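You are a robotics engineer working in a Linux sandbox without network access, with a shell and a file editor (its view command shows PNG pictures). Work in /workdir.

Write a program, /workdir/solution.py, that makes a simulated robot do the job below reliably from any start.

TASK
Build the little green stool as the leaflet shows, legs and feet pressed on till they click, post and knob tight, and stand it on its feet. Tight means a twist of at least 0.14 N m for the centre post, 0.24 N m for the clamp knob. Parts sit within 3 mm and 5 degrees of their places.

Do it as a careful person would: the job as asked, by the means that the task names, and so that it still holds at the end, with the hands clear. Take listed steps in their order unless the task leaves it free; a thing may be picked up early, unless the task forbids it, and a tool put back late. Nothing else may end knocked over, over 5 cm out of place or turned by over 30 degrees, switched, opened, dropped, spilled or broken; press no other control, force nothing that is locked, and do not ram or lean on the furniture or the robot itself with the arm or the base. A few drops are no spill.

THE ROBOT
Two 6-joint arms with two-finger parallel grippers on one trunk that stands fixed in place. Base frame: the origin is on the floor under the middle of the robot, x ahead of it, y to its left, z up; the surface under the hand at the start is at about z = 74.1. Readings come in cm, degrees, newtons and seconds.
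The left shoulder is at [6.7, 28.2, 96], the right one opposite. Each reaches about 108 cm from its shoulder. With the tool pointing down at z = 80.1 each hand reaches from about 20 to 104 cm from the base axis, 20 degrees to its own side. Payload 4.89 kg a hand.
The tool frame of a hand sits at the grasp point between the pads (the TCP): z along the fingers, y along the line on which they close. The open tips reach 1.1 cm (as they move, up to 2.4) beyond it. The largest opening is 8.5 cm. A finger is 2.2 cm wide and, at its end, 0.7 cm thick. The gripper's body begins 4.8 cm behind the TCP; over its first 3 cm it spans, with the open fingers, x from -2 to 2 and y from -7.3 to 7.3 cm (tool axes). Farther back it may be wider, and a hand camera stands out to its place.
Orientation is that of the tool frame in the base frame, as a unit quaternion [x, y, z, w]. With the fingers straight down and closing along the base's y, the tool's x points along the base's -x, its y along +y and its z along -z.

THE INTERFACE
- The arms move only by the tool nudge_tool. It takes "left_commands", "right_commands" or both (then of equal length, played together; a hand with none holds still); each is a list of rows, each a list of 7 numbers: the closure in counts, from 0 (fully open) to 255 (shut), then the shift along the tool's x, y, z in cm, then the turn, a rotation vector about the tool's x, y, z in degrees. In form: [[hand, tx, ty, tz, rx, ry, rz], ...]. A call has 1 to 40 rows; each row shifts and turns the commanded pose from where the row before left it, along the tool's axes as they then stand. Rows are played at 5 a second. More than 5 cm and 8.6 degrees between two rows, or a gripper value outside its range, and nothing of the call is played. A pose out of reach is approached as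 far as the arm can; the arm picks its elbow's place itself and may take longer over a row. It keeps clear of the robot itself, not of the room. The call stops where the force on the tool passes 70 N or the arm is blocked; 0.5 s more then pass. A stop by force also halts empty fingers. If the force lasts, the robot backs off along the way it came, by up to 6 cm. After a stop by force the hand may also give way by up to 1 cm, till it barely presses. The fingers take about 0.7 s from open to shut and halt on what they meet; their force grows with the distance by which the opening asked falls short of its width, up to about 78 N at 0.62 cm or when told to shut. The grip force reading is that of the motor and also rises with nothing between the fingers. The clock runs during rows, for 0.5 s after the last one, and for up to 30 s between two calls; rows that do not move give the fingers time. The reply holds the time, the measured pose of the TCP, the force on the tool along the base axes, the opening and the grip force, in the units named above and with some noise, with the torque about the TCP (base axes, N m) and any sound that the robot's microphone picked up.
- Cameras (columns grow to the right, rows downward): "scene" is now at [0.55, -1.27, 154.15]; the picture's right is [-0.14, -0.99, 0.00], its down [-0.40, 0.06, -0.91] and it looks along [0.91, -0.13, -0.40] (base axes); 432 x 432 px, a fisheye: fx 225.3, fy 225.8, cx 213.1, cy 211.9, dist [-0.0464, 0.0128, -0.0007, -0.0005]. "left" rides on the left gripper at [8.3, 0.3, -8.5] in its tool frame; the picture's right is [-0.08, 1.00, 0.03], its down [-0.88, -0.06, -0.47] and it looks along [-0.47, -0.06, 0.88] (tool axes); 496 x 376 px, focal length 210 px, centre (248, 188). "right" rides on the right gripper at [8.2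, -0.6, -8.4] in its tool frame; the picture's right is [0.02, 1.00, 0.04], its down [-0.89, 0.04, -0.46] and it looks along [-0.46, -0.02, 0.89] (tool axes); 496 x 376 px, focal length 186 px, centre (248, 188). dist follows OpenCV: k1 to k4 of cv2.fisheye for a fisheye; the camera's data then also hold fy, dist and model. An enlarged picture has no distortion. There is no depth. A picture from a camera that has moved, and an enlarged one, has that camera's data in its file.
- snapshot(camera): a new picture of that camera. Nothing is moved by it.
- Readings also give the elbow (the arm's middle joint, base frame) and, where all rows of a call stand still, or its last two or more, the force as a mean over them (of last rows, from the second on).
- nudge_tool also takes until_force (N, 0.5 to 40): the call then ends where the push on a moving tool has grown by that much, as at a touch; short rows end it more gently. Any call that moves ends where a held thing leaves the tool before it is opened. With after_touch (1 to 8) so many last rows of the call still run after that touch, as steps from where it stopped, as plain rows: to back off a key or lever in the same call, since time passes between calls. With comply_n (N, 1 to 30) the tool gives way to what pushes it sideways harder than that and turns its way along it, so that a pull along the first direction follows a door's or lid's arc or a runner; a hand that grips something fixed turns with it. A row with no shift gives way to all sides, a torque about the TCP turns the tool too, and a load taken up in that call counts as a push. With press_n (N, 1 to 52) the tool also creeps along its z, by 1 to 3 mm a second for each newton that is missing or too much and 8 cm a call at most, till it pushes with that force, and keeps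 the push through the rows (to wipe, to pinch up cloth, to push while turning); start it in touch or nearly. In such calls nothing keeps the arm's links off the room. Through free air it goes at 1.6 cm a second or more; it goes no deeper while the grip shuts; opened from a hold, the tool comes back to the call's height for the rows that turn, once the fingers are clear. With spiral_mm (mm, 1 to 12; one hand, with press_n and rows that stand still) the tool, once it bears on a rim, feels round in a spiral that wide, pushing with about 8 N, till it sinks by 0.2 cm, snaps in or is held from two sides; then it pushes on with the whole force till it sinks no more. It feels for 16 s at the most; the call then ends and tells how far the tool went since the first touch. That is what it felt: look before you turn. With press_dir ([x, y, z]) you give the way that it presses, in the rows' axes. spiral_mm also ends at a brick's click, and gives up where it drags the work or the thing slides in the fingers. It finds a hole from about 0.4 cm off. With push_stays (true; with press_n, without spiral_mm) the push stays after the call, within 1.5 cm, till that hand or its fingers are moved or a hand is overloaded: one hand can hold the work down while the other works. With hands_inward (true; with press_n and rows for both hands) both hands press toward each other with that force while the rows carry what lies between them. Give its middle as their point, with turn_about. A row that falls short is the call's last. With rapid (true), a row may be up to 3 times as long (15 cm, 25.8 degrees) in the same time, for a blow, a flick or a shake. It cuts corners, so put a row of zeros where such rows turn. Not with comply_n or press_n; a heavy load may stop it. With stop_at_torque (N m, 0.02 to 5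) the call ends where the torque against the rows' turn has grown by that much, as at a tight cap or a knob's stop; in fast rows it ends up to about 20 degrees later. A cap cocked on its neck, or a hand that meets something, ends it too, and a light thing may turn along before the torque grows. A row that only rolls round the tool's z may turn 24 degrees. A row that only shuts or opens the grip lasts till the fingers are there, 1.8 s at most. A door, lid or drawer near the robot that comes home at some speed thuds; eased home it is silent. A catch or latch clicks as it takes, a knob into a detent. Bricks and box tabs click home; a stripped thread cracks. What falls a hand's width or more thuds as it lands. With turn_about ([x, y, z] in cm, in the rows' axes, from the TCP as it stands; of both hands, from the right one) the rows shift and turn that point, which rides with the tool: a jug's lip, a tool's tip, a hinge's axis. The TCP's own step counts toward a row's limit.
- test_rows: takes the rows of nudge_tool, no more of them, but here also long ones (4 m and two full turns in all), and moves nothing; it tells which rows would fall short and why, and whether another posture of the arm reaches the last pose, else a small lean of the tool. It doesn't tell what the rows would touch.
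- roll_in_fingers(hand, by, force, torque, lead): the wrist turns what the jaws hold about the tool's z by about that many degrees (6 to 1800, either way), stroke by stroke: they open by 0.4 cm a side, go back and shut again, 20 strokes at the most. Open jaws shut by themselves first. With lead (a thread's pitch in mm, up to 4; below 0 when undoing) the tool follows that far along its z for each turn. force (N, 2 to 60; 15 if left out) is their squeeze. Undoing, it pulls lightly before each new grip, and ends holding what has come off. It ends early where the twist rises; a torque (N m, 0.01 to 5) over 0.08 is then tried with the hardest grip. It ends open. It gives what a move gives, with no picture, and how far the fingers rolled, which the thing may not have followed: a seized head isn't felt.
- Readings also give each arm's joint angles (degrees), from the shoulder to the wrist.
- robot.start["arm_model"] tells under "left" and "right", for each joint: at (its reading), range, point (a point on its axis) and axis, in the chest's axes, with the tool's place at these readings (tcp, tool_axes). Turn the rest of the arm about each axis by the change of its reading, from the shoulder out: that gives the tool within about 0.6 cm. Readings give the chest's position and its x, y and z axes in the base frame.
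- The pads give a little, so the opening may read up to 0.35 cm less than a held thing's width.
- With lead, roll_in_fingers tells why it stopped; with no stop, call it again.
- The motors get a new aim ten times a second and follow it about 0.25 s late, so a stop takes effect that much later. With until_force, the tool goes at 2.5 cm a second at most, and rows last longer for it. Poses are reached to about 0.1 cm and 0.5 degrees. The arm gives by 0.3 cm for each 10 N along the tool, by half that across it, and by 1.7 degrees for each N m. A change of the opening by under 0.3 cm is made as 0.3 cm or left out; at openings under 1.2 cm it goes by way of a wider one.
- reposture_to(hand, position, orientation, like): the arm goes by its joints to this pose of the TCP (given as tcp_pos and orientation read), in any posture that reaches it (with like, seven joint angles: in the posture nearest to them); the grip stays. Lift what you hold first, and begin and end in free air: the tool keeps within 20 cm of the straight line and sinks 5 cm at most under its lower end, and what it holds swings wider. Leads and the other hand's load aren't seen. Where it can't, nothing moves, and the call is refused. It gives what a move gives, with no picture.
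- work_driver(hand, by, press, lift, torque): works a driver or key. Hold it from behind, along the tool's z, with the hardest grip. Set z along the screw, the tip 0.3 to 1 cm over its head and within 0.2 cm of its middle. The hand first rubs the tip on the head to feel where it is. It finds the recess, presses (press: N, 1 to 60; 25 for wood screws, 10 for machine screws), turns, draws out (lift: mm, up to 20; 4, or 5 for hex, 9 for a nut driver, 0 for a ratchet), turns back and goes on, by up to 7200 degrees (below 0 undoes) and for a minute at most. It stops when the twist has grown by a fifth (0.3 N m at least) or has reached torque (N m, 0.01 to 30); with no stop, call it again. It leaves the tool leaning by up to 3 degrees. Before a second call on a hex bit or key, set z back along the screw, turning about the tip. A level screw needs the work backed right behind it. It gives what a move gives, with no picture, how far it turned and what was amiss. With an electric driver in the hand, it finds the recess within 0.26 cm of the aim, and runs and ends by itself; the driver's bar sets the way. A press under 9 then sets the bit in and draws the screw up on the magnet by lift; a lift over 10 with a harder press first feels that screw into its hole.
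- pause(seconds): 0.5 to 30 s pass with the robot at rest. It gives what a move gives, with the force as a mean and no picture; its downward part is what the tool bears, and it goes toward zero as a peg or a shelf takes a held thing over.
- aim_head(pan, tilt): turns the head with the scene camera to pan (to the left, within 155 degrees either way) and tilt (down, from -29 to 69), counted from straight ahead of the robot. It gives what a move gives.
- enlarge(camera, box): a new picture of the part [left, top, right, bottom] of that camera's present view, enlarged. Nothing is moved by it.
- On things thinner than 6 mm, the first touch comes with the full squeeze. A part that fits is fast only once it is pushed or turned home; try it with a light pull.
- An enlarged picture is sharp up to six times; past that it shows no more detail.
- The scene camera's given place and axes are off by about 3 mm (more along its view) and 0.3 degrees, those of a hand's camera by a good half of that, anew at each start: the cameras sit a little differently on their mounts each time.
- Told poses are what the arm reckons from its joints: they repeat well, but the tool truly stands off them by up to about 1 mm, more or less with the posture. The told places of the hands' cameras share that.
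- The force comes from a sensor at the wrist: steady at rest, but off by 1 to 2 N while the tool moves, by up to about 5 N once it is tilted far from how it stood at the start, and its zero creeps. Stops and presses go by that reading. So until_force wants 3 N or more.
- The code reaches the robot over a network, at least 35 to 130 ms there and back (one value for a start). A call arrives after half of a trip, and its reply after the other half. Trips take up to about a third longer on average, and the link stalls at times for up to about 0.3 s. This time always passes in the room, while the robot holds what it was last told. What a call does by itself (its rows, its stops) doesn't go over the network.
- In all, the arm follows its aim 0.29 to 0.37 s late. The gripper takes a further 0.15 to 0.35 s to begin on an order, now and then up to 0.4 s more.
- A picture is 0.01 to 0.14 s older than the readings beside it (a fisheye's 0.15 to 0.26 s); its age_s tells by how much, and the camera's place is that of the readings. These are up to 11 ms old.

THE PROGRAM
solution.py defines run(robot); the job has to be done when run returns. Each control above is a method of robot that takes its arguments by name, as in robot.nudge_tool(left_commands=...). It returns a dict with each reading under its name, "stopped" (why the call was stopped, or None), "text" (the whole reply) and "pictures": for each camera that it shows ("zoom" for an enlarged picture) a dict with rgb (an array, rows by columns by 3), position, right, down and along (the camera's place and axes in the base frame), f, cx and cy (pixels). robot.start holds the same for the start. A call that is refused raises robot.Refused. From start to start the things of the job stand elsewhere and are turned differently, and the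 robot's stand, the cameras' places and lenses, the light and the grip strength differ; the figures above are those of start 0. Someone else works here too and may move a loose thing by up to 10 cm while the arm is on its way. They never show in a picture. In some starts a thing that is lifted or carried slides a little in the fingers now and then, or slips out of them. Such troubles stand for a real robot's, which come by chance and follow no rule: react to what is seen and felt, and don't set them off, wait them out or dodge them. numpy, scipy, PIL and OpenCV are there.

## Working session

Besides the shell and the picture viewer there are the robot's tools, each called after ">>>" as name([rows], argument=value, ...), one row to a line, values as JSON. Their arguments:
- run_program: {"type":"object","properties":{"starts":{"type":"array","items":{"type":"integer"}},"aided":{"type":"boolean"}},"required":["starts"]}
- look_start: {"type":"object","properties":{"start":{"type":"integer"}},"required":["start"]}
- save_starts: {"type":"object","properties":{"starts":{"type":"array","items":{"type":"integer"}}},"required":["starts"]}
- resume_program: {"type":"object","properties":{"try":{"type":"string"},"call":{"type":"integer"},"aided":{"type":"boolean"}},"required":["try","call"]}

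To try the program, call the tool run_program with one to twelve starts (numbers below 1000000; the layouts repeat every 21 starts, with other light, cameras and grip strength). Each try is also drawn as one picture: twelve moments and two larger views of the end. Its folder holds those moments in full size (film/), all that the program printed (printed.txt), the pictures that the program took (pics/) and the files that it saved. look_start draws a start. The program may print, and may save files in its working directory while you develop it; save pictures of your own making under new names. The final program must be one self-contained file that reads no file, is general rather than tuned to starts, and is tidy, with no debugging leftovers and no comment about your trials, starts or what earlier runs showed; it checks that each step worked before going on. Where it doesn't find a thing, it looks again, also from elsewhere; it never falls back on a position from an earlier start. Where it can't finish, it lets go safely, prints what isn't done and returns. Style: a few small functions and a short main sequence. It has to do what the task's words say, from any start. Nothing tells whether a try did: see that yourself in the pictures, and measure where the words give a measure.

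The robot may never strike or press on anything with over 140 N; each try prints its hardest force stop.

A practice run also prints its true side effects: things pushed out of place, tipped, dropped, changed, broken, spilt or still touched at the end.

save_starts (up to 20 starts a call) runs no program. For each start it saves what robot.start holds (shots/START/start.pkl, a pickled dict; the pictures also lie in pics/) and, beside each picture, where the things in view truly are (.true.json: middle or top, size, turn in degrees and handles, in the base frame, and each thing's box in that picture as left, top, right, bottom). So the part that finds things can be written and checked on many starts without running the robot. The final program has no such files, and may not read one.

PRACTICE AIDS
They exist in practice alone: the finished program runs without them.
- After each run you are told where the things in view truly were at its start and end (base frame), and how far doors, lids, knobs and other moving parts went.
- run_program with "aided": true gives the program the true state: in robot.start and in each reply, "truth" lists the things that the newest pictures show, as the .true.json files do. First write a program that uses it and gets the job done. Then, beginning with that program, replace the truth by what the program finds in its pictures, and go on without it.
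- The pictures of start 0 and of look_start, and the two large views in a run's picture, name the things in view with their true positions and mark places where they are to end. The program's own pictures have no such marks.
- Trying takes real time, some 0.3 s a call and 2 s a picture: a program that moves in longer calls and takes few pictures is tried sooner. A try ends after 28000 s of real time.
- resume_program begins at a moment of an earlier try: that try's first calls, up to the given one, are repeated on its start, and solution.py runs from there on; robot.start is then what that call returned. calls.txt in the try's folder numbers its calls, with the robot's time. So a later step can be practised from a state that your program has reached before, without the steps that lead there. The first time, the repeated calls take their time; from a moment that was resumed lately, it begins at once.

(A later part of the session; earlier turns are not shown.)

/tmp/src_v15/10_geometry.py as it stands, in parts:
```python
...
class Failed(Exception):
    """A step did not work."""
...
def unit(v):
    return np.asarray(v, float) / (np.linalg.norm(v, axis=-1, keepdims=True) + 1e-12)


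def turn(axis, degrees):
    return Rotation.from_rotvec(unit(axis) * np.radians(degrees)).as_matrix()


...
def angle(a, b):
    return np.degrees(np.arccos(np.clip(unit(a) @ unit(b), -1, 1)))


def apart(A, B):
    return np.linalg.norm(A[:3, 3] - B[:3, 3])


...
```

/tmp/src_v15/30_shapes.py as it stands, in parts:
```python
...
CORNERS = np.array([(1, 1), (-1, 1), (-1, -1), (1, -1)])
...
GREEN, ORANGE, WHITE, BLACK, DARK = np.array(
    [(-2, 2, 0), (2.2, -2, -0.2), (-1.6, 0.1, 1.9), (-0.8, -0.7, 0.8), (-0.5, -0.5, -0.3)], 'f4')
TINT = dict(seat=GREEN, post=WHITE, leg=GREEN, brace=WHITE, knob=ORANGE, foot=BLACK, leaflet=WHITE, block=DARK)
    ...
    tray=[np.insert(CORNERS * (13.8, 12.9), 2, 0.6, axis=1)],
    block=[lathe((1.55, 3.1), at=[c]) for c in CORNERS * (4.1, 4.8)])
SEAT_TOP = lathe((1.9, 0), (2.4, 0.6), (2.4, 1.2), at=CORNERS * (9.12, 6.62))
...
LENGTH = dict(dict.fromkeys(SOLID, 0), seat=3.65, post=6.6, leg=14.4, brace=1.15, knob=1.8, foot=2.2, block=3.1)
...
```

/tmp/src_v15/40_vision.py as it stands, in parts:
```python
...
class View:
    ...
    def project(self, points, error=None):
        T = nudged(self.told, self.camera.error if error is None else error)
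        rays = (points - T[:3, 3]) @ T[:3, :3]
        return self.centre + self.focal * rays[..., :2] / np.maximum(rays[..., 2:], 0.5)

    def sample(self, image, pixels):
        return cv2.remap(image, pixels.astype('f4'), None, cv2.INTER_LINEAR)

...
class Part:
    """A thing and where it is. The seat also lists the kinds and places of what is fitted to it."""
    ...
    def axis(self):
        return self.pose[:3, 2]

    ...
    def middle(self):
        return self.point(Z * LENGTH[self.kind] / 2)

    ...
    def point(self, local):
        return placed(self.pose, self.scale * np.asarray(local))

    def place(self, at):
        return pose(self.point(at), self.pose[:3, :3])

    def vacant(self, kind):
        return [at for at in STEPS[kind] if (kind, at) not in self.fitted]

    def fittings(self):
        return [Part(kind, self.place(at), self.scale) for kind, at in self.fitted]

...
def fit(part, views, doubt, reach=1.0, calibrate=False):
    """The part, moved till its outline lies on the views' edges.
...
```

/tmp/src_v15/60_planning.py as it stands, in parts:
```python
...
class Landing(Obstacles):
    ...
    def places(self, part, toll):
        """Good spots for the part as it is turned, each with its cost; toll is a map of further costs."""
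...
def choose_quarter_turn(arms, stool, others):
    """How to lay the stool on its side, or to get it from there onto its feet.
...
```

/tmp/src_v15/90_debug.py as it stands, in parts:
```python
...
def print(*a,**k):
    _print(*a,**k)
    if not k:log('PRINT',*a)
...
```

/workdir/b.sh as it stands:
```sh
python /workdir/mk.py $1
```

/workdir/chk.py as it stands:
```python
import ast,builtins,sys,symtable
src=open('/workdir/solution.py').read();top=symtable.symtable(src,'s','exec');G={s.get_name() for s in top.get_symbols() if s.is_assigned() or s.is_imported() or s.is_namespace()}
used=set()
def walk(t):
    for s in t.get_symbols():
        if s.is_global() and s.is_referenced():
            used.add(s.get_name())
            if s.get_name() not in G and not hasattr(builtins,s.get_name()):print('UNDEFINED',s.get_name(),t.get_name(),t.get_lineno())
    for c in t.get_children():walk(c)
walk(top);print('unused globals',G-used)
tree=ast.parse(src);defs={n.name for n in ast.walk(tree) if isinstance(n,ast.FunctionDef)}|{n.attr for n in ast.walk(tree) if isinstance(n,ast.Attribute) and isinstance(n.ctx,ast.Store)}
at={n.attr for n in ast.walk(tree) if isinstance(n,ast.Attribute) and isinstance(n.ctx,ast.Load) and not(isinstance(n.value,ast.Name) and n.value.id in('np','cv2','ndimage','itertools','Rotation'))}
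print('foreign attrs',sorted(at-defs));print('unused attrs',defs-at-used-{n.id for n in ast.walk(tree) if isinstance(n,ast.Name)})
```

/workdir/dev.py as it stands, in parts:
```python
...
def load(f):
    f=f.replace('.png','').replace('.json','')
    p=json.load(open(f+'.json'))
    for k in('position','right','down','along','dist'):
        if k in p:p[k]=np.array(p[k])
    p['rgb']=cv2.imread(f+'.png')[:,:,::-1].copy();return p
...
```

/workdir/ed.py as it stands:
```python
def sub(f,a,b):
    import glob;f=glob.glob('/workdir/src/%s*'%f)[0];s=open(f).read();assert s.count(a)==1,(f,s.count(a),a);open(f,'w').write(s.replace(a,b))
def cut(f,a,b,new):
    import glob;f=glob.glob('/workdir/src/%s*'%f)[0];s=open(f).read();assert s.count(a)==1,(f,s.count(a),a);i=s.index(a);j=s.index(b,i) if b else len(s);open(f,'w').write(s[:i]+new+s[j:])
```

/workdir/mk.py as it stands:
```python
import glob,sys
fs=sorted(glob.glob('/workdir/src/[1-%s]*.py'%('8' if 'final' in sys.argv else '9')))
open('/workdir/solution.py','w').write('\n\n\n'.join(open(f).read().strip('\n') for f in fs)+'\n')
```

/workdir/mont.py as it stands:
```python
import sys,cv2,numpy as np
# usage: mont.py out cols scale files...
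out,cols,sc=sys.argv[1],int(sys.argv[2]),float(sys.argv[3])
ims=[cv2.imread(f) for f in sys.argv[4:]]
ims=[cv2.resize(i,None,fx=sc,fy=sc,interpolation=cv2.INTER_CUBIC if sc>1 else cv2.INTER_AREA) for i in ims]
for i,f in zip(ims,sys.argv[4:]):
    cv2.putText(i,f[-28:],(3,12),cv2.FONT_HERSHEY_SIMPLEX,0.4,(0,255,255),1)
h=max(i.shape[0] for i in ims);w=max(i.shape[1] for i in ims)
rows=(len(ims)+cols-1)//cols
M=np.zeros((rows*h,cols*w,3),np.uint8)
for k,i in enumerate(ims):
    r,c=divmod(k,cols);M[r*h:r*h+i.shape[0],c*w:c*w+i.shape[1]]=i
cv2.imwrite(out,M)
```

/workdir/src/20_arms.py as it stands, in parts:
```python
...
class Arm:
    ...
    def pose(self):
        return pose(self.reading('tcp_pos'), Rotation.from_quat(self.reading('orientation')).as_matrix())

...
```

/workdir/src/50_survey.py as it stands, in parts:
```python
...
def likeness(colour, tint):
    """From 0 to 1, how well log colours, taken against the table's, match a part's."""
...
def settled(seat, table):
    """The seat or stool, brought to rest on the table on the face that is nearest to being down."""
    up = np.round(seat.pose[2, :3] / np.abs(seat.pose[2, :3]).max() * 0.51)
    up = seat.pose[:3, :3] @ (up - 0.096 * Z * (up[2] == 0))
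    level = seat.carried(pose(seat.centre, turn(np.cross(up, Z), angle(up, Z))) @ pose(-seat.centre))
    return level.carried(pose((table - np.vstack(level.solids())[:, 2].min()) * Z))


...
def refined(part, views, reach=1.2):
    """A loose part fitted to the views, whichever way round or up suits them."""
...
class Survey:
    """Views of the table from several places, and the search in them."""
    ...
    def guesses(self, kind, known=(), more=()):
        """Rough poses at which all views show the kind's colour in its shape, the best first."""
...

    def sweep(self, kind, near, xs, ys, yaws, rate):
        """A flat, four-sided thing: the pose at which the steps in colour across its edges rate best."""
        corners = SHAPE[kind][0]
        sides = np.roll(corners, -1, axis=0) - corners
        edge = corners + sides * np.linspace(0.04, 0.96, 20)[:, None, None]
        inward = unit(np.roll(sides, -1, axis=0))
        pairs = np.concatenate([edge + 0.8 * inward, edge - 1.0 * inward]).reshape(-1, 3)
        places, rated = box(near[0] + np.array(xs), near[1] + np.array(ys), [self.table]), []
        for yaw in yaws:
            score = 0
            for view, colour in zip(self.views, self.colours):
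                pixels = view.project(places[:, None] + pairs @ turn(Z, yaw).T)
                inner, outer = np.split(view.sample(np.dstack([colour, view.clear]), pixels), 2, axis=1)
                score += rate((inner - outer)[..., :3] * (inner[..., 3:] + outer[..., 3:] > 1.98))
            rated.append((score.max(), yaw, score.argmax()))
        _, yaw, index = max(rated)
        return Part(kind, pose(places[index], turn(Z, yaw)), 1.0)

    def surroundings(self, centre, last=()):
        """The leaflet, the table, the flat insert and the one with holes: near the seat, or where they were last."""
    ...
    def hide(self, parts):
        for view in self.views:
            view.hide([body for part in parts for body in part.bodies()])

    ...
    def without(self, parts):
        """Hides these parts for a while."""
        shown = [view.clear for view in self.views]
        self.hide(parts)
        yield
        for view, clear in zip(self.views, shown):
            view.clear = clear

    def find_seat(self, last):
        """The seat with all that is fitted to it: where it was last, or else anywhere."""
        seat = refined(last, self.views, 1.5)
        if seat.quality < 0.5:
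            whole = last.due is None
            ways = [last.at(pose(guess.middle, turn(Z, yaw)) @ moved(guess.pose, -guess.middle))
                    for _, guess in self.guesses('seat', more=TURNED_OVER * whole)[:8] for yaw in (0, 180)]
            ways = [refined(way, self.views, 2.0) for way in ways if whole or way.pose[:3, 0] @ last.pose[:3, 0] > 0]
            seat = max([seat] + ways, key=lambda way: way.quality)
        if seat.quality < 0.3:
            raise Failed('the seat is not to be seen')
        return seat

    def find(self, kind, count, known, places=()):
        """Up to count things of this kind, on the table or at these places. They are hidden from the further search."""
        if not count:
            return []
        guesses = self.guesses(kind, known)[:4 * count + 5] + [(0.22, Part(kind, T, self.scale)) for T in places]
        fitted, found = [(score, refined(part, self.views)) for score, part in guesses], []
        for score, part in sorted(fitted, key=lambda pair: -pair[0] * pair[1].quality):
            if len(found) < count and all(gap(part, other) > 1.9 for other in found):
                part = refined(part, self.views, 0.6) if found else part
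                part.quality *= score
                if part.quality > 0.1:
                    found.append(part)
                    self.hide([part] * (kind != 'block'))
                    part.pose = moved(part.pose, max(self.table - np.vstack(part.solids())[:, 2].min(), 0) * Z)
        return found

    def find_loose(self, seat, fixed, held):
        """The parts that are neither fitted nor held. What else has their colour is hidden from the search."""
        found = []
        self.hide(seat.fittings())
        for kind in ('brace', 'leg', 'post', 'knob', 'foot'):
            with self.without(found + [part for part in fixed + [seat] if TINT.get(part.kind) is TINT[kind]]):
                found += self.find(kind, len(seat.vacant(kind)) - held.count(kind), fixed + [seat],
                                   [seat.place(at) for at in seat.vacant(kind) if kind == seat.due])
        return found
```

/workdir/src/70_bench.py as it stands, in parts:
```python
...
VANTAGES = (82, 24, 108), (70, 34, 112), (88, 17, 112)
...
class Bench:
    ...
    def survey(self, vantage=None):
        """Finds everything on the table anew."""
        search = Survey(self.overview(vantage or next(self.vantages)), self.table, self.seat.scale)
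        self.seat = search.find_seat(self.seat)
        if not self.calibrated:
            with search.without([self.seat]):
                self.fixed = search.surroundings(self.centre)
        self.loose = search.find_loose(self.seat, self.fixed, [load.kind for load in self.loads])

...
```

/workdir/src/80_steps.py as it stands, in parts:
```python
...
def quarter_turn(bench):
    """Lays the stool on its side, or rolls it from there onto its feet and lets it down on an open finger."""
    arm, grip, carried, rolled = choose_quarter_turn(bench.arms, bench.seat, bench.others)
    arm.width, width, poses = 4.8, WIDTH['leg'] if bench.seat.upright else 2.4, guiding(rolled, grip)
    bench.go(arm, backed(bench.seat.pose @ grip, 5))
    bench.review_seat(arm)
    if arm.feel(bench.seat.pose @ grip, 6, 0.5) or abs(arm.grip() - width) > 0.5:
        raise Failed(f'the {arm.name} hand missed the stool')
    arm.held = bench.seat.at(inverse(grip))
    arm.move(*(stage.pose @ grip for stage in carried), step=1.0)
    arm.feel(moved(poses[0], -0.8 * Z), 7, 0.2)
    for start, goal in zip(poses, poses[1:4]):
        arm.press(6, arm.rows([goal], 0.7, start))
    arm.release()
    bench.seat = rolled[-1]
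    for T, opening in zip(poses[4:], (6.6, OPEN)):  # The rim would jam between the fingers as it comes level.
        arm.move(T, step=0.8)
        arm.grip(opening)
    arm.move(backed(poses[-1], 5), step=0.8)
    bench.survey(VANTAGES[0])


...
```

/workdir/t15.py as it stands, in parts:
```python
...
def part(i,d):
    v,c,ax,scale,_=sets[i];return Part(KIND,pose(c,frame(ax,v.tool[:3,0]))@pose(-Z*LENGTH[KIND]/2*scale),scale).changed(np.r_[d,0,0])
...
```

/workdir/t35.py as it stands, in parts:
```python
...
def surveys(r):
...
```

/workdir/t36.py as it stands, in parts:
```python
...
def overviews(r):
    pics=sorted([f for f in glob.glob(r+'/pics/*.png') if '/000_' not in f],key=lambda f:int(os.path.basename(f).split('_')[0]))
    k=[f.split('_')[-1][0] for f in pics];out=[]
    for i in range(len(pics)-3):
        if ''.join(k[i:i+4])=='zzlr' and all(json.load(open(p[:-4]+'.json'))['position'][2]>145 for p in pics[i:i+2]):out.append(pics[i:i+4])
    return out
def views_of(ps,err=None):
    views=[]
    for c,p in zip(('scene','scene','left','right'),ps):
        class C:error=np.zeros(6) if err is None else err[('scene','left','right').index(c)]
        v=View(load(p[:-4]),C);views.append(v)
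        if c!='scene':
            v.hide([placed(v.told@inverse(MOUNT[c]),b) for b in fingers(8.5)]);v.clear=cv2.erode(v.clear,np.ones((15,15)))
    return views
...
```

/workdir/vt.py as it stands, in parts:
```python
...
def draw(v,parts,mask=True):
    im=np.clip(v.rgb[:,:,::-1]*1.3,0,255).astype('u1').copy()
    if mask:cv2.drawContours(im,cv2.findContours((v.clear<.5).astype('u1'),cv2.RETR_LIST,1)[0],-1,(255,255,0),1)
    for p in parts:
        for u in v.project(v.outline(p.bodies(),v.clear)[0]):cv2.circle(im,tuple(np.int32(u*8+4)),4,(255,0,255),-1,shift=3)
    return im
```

```bash
cd /workdir && cat > t39.py <<'E'
# final stand: level fit against a free fit
from t36 import *
def judge(seat,vs):
    lv=refined(seat,vs,1.5);fr=fit(lv,vs,(1,1,1,4,4,4),2.0)
    return lv.quality,fr.quality,angle(fr.axis,-Z)
res=[]
for r in sorted(glob.glob('runs/05[4-8]_*')+glob.glob('runs/072_*')):
    fs=sorted(glob.glob(r+'/state*.pkl'))
    if not fs:continue
    d=pickle.load(open(fs[-1],'rb'));seat=Part(*d['seat'])
    if seat.axis[2]>-0.9:continue
    res.append(judge(seat,views_of(overviews(r)[-1],d['err'])));full=seat
print(len(res));print(np.percentile(res,[0,3,10,50,90,97,100],axis=0).T)
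for ps in overviews('runs/075_start174')[-3:]:
    vs=views_of(ps);s=Part('seat',pose([80.5,-11,74.7+15.9],turn(Z,-37)@turn(X,180)),1.02,full.fitted);s=settled(s,74.7)
    print(np.array(judge(s,vs)))
E
python t39.py
```

```text
59
[[0.15 0.46 0.54 0.66 0.75 0.8  0.85]
 [0.14 0.47 0.59 0.71 0.83 0.88 0.89]
 [0.09 0.13 0.21 0.53 1.36 2.33 3.24]]
[ 0.23  0.66 11.12]
[ 0.22  0.66 10.98]
[ 0.3   0.77 14.7 ]
```

```bash
cd /workdir && python - <<'E'
from ed import *
sub('50','''        if seat.quality < 0.3:
            raise Failed('the seat is not to be seen')''','''        if seat.axis[2] < -0.9 and angle(fit(seat, self.views, (1, 1, 1, 4, 4, 4), 2.0).axis, -Z) > 5:
            raise Failed('the stool does not stand level')
        if seat.quality < 0.3:
            raise Failed('the seat is not to be seen')''')
sub('70','''        if not self.calibrated:
            with search.without([self.seat]):
                self.fixed = search.surroundings(self.centre)
''','''        with search.without([self.seat] + self.seat.fittings()):
            self.fixed = search.surroundings(self.centre, self.fixed if self.calibrated else ())
''')
sub('80','''    arm, grip, carried, rolled = choose_quarter_turn(''','''    if bench.seat.upright:
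        bench.survey(VANTAGES[0])
    arm, grip, carried, rolled = choose_quarter_turn(''')
E
awk 'length>120' src/[1-8]*.py; sh b.sh final; python chk.py | head -1; diff -r /tmp/src_v15 src | grep '^[<>]' | cut -c1-130; sh b.sh; grep -n "lift\|travel_rows\|\.way" src/90_debug.py | cut -c1-200
```

```text
unused globals {'run'}
>     def laden_balls(self, T):
>         """The same as the hand is now, with points all over its load."""
>         load = self.held.carried(T).solids() if self.held else []
>         return np.vstack([self.balls(T, self.width)] + [np.insert(body[::3], 3, 0, axis=1) for body in load])
> 
<     def way(self, goal, lift):
<         """Poses that lead to the goal without winding up the wrist, each raised by as much as lift asks."""
>     def way(self, goal, lift, dodge):
>         """Poses that lead to the goal without winding up the wrist, each moved by as much as lift and dodge ask."""
<         return [*map(raised, self.rolls(start, first[3] + early[3]) + across), goal]
>         passage = [raised(moved(T, dodge(self, T))) for T in self.rolls(start, first[3] + early[3]) + across]
>         return [start, *passage, end, goal]
<     def travel_rows(self, goal, lift):
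<         way = self.way(goal, lift)
>     def travel_rows(self, goal, lift, dodge):
>         way = self.way(goal, lift, dodge)
<     def surroundings(self, centre):
<         """The leaflet, the table and the two cardboard inserts: the flat tray and the block with holes."""
>     def surroundings(self, centre, last=()):
>         """The leaflet, the table, the flat insert and the one with holes: near the seat, or where they were last."""
<         leaflet = self.sweep('leaflet', centre, range(10, 30), range(-15, 16), range(-21, 22, 3), lighter)
>         near = last[0].middle if last else centre + 20 * X
>         leaflet = self.sweep('leaflet', near, range(-11, 12), range(-15, 16), range(-33, 34, 3), lighter)
<         table = self.sweep('table', leaflet.point(-44 * X), range(-7, 8), range(-12, 13), range(-16, 17), warmer)
>         table = last[1] if last else self.sweep('table', leaflet.point(-44 * X), range(-7, 8), range(-12, 13),
>                                                 range(-16, 17), warmer)
<         block = self.find('block', 1, [table])
>         block = self.find('block', 1, [table]) or last[3:]
<         tray = self.sweep('tray', table.point([20, -32 * side, 0]), range(-10, 12), range(-10, 11), range(-30, 31, 4),
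<                           different)
<         return [leaflet, table, tray] + block
>         near = last[2].middle if last else table.point([20, -32 * side, 0])
>         tray = self.sweep('tray', near, range(-10, 12), range(-10, 11), range(-30, 31, 4), different)
>         return [leaflet, table, tray, *block]
>         if seat.axis[2] < -0.9 and angle(fit(seat, self.views, (1, 1, 1, 4, 4, 4), 2.0).axis, -Z) > 5:
>             raise Failed('the stool does not stand level')
<         """How far a pose has to be raised for the arm and its load to pass well clear of all things."""
<         load = arm.held.carried(T).solids() if arm.held else []
<         balls = np.vstack([arm.balls(T, arm.width)] + [np.insert(body[::3], 3, 0, axis=1) for body in load])
<         floor = self.table + (4 if self.fixed else 17)
>         """How far a pose has to be raised for the arm and its load to pass well over the low things."""
>         balls, floor = arm.laden_balls(T), self.table + (4 if self.fixed else 17)
<         heights = (tops[:, 2] - (1.2 if load else 0.4) * np.maximum(beyond, 0)).max(1, initial=floor)
>         heights = (tops[:, 2] - (1.2 if arm.held else 0.4) * np.maximum(beyond, 0)).max(1, initial=floor)
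>     def dodge(self, arm, T):
>         """The shift that a pose needs for the arm and its load to pass well in front of the leaning leaflet."""
>         if not self.fixed:
>             return np.zeros(3)
>         balls, leaflet = arm.laden_balls(T), self.fixed[0].pose
>         (x, y, z), room = placed(inverse(leaflet), balls[:, :3]).T, balls[:, 3] + 4.5
>         beside = np.hypot(np.maximum(np.abs(y) - 21, 0), np.maximum(z - 26, 0)) - room
>         return -leaflet[:3, 0] * (x - 0.58 * z + 1.15 * room - 1.5 * np.maximum(beside, 0)).max(initial=0)
> 
<             self.rig.play({arm: arm.travel_rows(goal, self.lift) for arm, goal in goals.items()})
>             self.rig.play({arm: arm.travel_rows(goal, self.lift, self.dodge) for arm, goal in goals.items()})
<         if not self.calibrated:
<             with search.without([self.seat]):
<                 self.fixed = search.surroundings(self.centre)
>         with search.without([self.seat] + self.seat.fittings()):
>             self.fixed = search.surroundings(self.centre, self.fixed if self.calibrated else ())
>         aside = moved(aside, self.dodge(arm, aside))
>     if bench.seat.upright:
>         bench.survey(VANTAGES[0])
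```

```bash
cd /workdir && python - <<'E'
from t36 import *
ims=[]
for r,tz,c in(('174',74.7,(83.6,-10.6,76.5)),('176',73.4,(85.9,3.4,75.2))):
    o=overviews('runs/075_start'+r);c=np.array(c)
    f0=Survey(views_of(o[2]),tz,1.0).surroundings(c)
    for ps in (o[-5 if r=='174' else -3],):
        f1=Survey(views_of(ps),tz,1.0).surroundings(c,f0)
        print(r,[(a.kind,round(apart(a.pose,b.pose),1),round(angle(a.pose[:3,0],b.pose[:3,0]))) for a,b in zip(f0,f1)])
        ims+=[cv2.resize(draw(v,f1,False),(330,330)) for v in views_of(ps)[:2]]
cv2.imwrite('/tmp/m.png',np.hstack(ims))
E
```

```text
174 [('leaflet', np.float64(16.7), 36), ('table', np.float64(0.0), 0), ('tray', np.float64(0.0), 0), ('block', np.float64(0.4), 1)]
176 [('leaflet', np.float64(0.0), 0), ('table', np.float64(0.0), 0), ('tray', np.float64(0.0), 0), ('block', np.float64(10.9), 17)]
```

View /tmp/m.png

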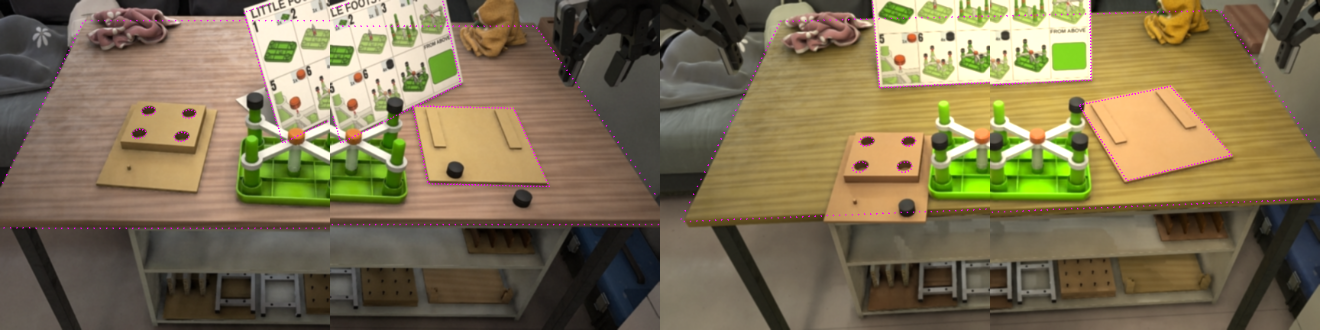

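```bash
cd /workdir && P=runs/075_start176/pics; python mont.py /tmp/m.png 4 0.6 $P/244_zoom.png $P/254_zoom.png $P/256_zoom.png $P/265_zoom.png $P/266_zoom.png $P/270_zoom.png $P/271_zoom.png $P/281_zoom.png
```

```text
(no output)
```

View /tmp/m.png

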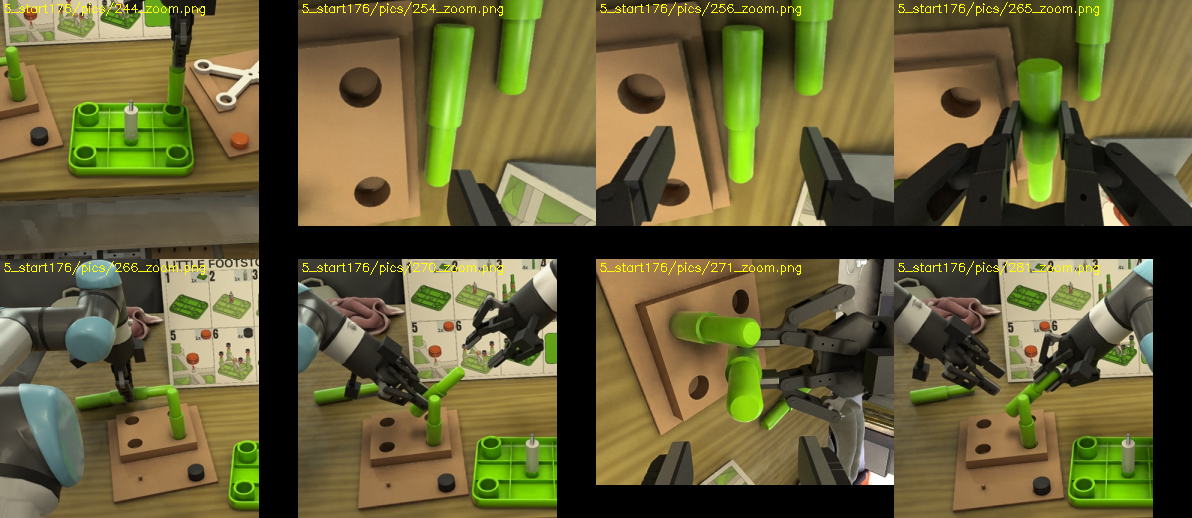

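```bash
cd /workdir && cat > t40.py <<'E'
from t36 import *
import types
r='runs/075_start176';o=overviews(r);print([x[0].split('/')[-1][:3] for x in o]);tz=73.45;c=np.array((85.9,3.4,75.2))
S=Survey(views_of(o[3]),tz,0.965);seat=S.find_seat(Part('seat',pose([82,0,tz],turn(Z,95)),0.965))
with S.without([seat]):fixed=S.surroundings(c)
loose=S.find_loose(seat,fixed,['post'])
for p in [seat]+fixed+loose:
    if p.kind in('leg','seat','block'):print(p.kind,p.middle,p.axis,round(p.quality,2))
def tri(a,b):
    A=np.zeros((3,3));B=np.zeros(3)
    for f,px in(a,b):
        p=load(r+'/pics/'+f);d=unit(np.array(p['along'])+np.array(p['right'])*(px[0]-p['cx'])/p['f']+np.array(p['down'])*(px[1]-p['cy'])/p['f'])
        M=np.eye(3)-np.outer(d,d);A+=M;B+=M@p['position']
    return np.linalg.solve(A,B)
print('standing top',tri(('270_zoom',((434-298)/.6,(397-259)/.6)),('271_zoom',((750-596)/.6,(332-259)/.6))))
print('held tip',tri(('270_zoom',((460-298)/.6,(371-259)/.6)),('271_zoom',((744-596)/.6,(403-259)/.6))))
for k in('265','269','271','308','312','314'):print(k,np.array(load(r+'/pics/%s_zoom'%k)['position']))
E
python t40.py; grep -n "" runs/075_start176/calls.txt | sed -n '232,252p' | cut -d: -f2 | tr '\n' ';'
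```

```text
['006', '029', '044', '112', '346', '622', '628', '635', '641', '708', '731']
seat [79.24 -3.93 75.28] [0. 0. 1.] 0.55
block [88.31 27.24 75.  ] [0. 0. 1.] 0.31
leg [101.59  39.93  75.55] [ 0.28 -0.96 -0.  ] 0.61
leg [95.84 24.28 76.18] [0.95 0.24 0.2 ] 0.54
leg [70.94 38.97 75.16] [-0.81 -0.58 -0.01] 0.44
standing top [82.52 16.63 88.41]
held tip [85.3  11.82 92.26]
265 [95.46 41.5  88.82]
269 [86.17 31.76 86.73]
271 [ 77.98   1.43 102.44]
308 [97.59 52.09 87.25]
312 [86.13 32.92 86.06]
314 [ 77.88   1.35 101.44]
232 409.6 s nudge_tool;233 409.6 s enlarge;234 409.7 s enlarge;235 409.7 s enlarge;236 411.1 s nudge_tool;237 414.2 s nudge_tool;238 415.5 s nudge_tool;239 417.1 s nudge_tool;240 418.8 s nudge_tool;241 420.1 s nudge_tool;242 421.6 s nudge_tool;243 421.6 s enlarge;244 421.7 s enlarge;245 425.7 s nudge_tool;246 430.2 s nudge_tool;247 430.3 s enlarge;248 430.3 s enlarge;249 430.4 s snapshot;250 430.4 s enlarge;251 431.6 s nudge_tool;252 432.7 s nudge_tool;
```

```bash
cd /workdir; cat > t40.py <<'E'
from t36 import *
r='runs/075_start176';o=overviews(r);tz=73.45;c=np.array((85.9,3.4,75.2));ims=[]
for ps in o[2:4]:
    vs=views_of(ps);S=Survey(vs,tz,0.965);seat=S.find_seat(Part('seat',pose([82,0,tz],turn(Z,95)),0.965))
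    with S.without([seat]):fixed=S.surroundings(c)
    with S.without([seat]):
        for sc,g in S.guesses('leg',fixed+[seat])[:12]:
            f=refined(g,vs);print('%.2f'%sc,g.middle.round(1),'up' if g.upright else 'ly','->',f.middle.round(1),f.axis.round(1),'q%.2f'%f.quality)
    loose=S.find_loose(seat,fixed,['post']);print([p.middle.round(0) for p in loose if p.kind=='leg'])
    ims+=[cv2.resize(draw(v,[p for p in loose if p.kind=='leg'],False),(w,376)) for v,w in((vs[0],376),(vs[2],496))]
cv2.imwrite('/tmp/m.png',np.hstack(ims[2:]))
E
python t40.py
```

```text
0.83 [101.7  40.7  75.4] ly -> [101.7  40.4  75.4] [ 0.3 -1.  -0. ] q0.78
0.79 [71.  39.  75.4] ly -> [70.9 39.1 76. ] [-0.8 -0.6 -0. ] q0.81
0.79 [98.7 31.  75.4] ly -> [98.6 30.7 75.4] [ 0.2 -1.  -0. ] q0.69
0.38 [85.7 22.  81. ] up -> [85.6 21.8 81.4] [-0. -0.  1.] q0.71
[array([71., 39., 76.]), array([102.,  40.,  75.]), array([99., 31., 76.]), array([86., 22., 81.])]
0.82 [101.7  40.3  75.4] ly -> [101.6  39.9  75.6] [ 0.3 -1.  -0. ] q0.74
0.75 [71.  39.3 75.4] ly -> [70.9 39.  75.2] [-0.8 -0.6 -0. ] q0.58
0.75 [98.7 31.  75.4] ly -> [98.8 30.9 75.6] [-0.3  0.9 -0. ] q0.60
0.73 [96.7 24.7 75.4] ly -> [95.9 24.3 74.7] [1.  0.2 0.2] q0.72
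0.71 [96.  30.3 77.4] ly -> [96.4 30.2 77.5] [-0.3  0.9 -0. ] q0.57
0.69 [95.3 24.3 77.4] ly -> [94.4 23.9 76.3] [1.  0.2 0.1] q0.58
0.55 [92.  23.3 77.4] ly -> [91.5 23.2 78.2] [1.  0.2 0.1] q0.61
0.46 [100.7  34.3  75.4] ly -> [100.6  34.2  75.2] [-0.3 -1.  -0. ] q0.22
0.41 [99.  40.  75.4] ly -> [99.1 40.  75.4] [-0.3 -1.   0. ] q0.22
[array([102.,  40.,  76.]), array([96., 24., 76.]), array([71., 39., 75.])]
```

View /tmp/m.png

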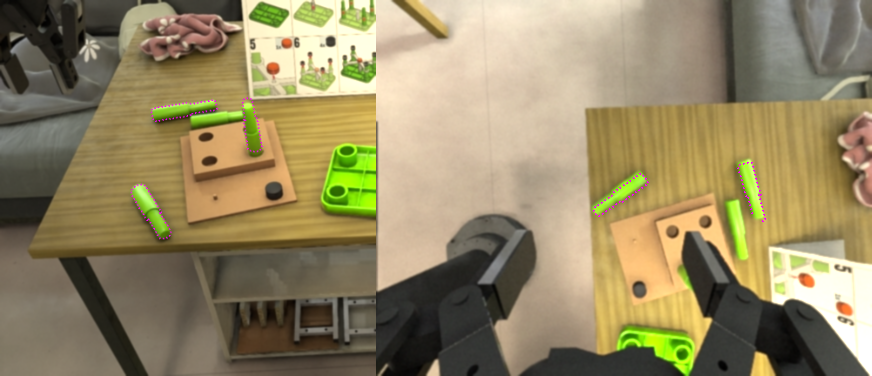

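```bash
cd /workdir && python - <<'E'
from ed import *
sub('50','''    def sweep(self, kind''','''    def standing(self, foot):
        """The guess that a leg stands here, scored by how much of it has its colour in all views that see it."""
        leg, shown = Part('leg', pose(foot), self.scale), []
        for view, colour in zip(self.views, self.colours):
            pixels = view.project(leg.point(np.outer(np.arange(4.5, 14), Z)))[None]
            green = likeness(view.sample(colour, pixels), GREEN)
            shown.append(np.where(view.sample(view.clear, pixels) > 0.99, green, 2))
        return np.mean(np.min(shown, axis=0) % 2), leg

    def sweep(self, kind'''.replace('foot','spot'))
sub('50','''    def find(self, kind, count, known, places=()):
        """Up to count things of this kind, on the table or at these places. They are hidden from the further search."""''','''    def find(self, kind, count, known, hints=()):
        """Up to count things of this kind, on the table or as hinted. They are hidden from the further search."""''')
sub('50',"+ [(0.22, Part(kind, T, self.scale)) for T in places]","+ [hint for hint in hints if hint[0] > 0.2]")
cut('50',"    def find_loose(self, seat, fixed, held):",None,'''    def find_loose(self, seat, fixed, held, last):
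        """The parts that are neither fitted nor held. What else has their colour is hidden from the search.

        To one camera a standing leg looks like one that lies, so the holes and where legs stood last are tried too.
        """
        spots = [leg.middle - LENGTH['leg'] / 2 * leg.scale * Z for leg in last if leg.kind == 'leg' and leg.upright]
        spots += [block.point([*hole, 0.7]) for block in fixed if block.kind == 'block' for hole in HOLES]
        found = []
        self.hide(seat.fittings())
        for kind in ('brace', 'leg', 'post', 'knob', 'foot'):
            with self.without(found + [part for part in fixed + [seat] if TINT.get(part.kind) is TINT[kind]]):
                hints = [(0.22, Part(kind, seat.place(at), self.scale)) for at in seat.vacant(kind) if kind == seat.due]
                hints += [self.standing(spot) for spot in spots if kind == 'leg']
                found += self.find(kind, len(seat.vacant(kind)) - held.count(kind), fixed + [seat], hints)
        return found
''')
sub('30',"for c in CORNERS * (4.1, 4.8)]","for c in HOLES]")
sub('70',"[load.kind for load in self.loads])","[load.kind for load in self.loads], self.loose)")
E
grep -n "^SOCKETS" src/30_shapes.py; sed -i 's/^\(SOCKETS = .*\)$/\1\nHOLES = CORNERS * (4.1, 4.8)/' src/30_shapes.py; grep -n "^SOCKETS" -A1 src/30_shapes.py; awk 'length>120' src/[1-8]*.py; grep -n "find_loose" src/90_debug.py | cut -c1-150
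cat > t41.py <<'E'
# legs found with and without the hints for standing ones
from t35 import *
cnt=0;st=Survey.standing;gs=Survey.guesses;fl=Survey.find
Survey.find=lambda s,kind,*a:fl(s,kind,*a) if kind=='leg' else []
for r in sorted(sum((glob.glob(g) for g in sys.argv[1:]),[])):
    for n,d,views in surveys(r):
        fixed=[Part(*p) for p in d['fixed']];seat=Part(*d['seat']);k=sum(p[0]=='leg' for p in d['loose'])
        if not seat.vacant('leg'):continue
        pre=[f for f in sorted(glob.glob(r+'/state*.pkl')) if int(f[-8:-4])<n]
        last=[Part(*p) for p in pickle.load(open(pre[-1],'rb'))['loose']] if pre else [];res=[];cnt+=1
        for f in(lambda s,p:(0,None),st):
            Survey.standing=f;res.append(Survey([copy.copy(v) for v in views],d['table'],seat.scale).find_loose(seat,fixed,[],last))
        diff=[[(p.middle.round().astype(int).tolist(),'up'*int(p.upright),round(float(p.quality),2)) for p in a if not any(np.linalg.norm(p.middle-q.middle)<1 and p.axis@q.axis>0.9 for q in b)] for a,b in(res,res[::-1])]
        if any(diff):print(r[14:],n,'old',diff[0],'new',diff[1],flush=True)
print(cnt)
E
cat > t40.py <<'E'
from t36 import *
r='runs/075_start176';o=overviews(r);tz=73.45;c=np.array((85.9,3.4,75.2))
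for ps in o[2:4]:
    vs=views_of(ps);S=Survey(vs,tz,0.965);seat=S.find_seat(Part('seat',pose([82,0,tz],turn(Z,95)),0.965))
    with S.without([seat]):fixed=S.surroundings(c)
    print([(p.middle.round(0).tolist(),bool(p.upright),round(float(p.quality),2)) for p in S.find_loose(seat,fixed,['post'],[]) if p.kind=='leg'])
E
export OMP_NUM_THREADS=1 OPENBLAS_NUM_THREADS=1; python t40.py; timeout 550 python t41.py 'runs/05[3-5]_*' > /tmp/a1 2>&1 & timeout 550 python t41.py 'runs/072_*' 'runs/05[678]_*' > /tmp/a2 2>&1; wait; cat /tmp/a1 /tmp/a2 | tr -d "'"
```

```text
17:SOCKETS = CORNERS * (8.5, 6.0)
17:SOCKETS = CORNERS * (8.5, 6.0)
18-HOLES = CORNERS * (4.1, 4.8)
[([86.0, 22.0, 81.0], True, 0.7), ([71.0, 39.0, 76.0], False, 0.64), ([102.0, 40.0, 75.0], False, 0.64), ([98.0, 31.0, 76.0], False, 0.67)]
[([102.0, 40.0, 76.0], False, 0.61), ([96.0, 24.0, 76.0], False, 0.54), ([71.0, 39.0, 75.0], False, 0.44), ([90.0, 33.0, 81.0], True, 0.1)]
87 38 old [([93, 13, 81], up, 0.22)] new [([92, 13, 82], up, 0.54)]
87 61 old [([100, 14, 76], , 0.46)] new [([92, 13, 82], up, 0.54)]
87 99 old [([93, 13, 81], up, 0.21)] new [([92, 13, 82], up, 0.55)]
87 118 old [([100, 14, 76], , 0.47)] new [([93, 13, 81], up, 0.53)]
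87 157 old [([93, 13, 81], up, 0.2)] new [([92, 13, 82], up, 0.53)]
87 176 old [([100, 14, 76], , 0.47)] new [([93, 13, 81], up, 0.53)]
87 40 old [([93, 13, 81], up, 0.22)] new [([92, 13, 82], up, 0.52)]
87 63 old [([100, 14, 76], , 0.48)] new [([92, 13, 82], up, 0.53)]
44
113 194 old [([95, 25, 76], , 0.55), ([91, 24, 78], , 0.11)] new [([86, 22, 81], up, 0.78), ([99, 31, 75], , 0.47)]
129 41 old [([93, 13, 82], up, 0.25)] new [([93, 13, 82], up, 0.57)]
112
```

```bash
cd /workdir; cat > t40.py <<'E'
from t36 import *
r='runs/075_start176';o=overviews(r);tz=73.45;c=np.array((85.9,3.4,75.2));last=[];fixed=()
for ps in o[2:4]:
    vs=views_of(ps);S=Survey(vs,tz,0.965);seat=S.find_seat(Part('seat',pose([82,0,tz],turn(Z,95)),0.965))
    with S.without([seat]):fixed=S.surroundings(c,fixed)
    last=S.find_loose(seat,fixed,['post'],last)
    print([(p.middle.round(0).tolist(),bool(p.upright),round(float(p.quality),2)) for p in last if p.kind=='leg'])
E
python t40.py; sh b.sh final; python chk.py | head -1; sh b.sh; rm -rf /tmp/src_v16; cp -r src /tmp/src_v16
```

```text
[([86.0, 22.0, 81.0], True, 0.7), ([71.0, 39.0, 76.0], False, 0.64), ([102.0, 40.0, 75.0], False, 0.64), ([98.0, 31.0, 76.0], False, 0.67)]
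[([102.0, 40.0, 76.0], False, 0.61), ([96.0, 24.0, 76.0], False, 0.54), ([71.0, 39.0, 75.0], False, 0.44), ([90.0, 33.0, 81.0], True, 0.1)]
unused globals {'run'}
```

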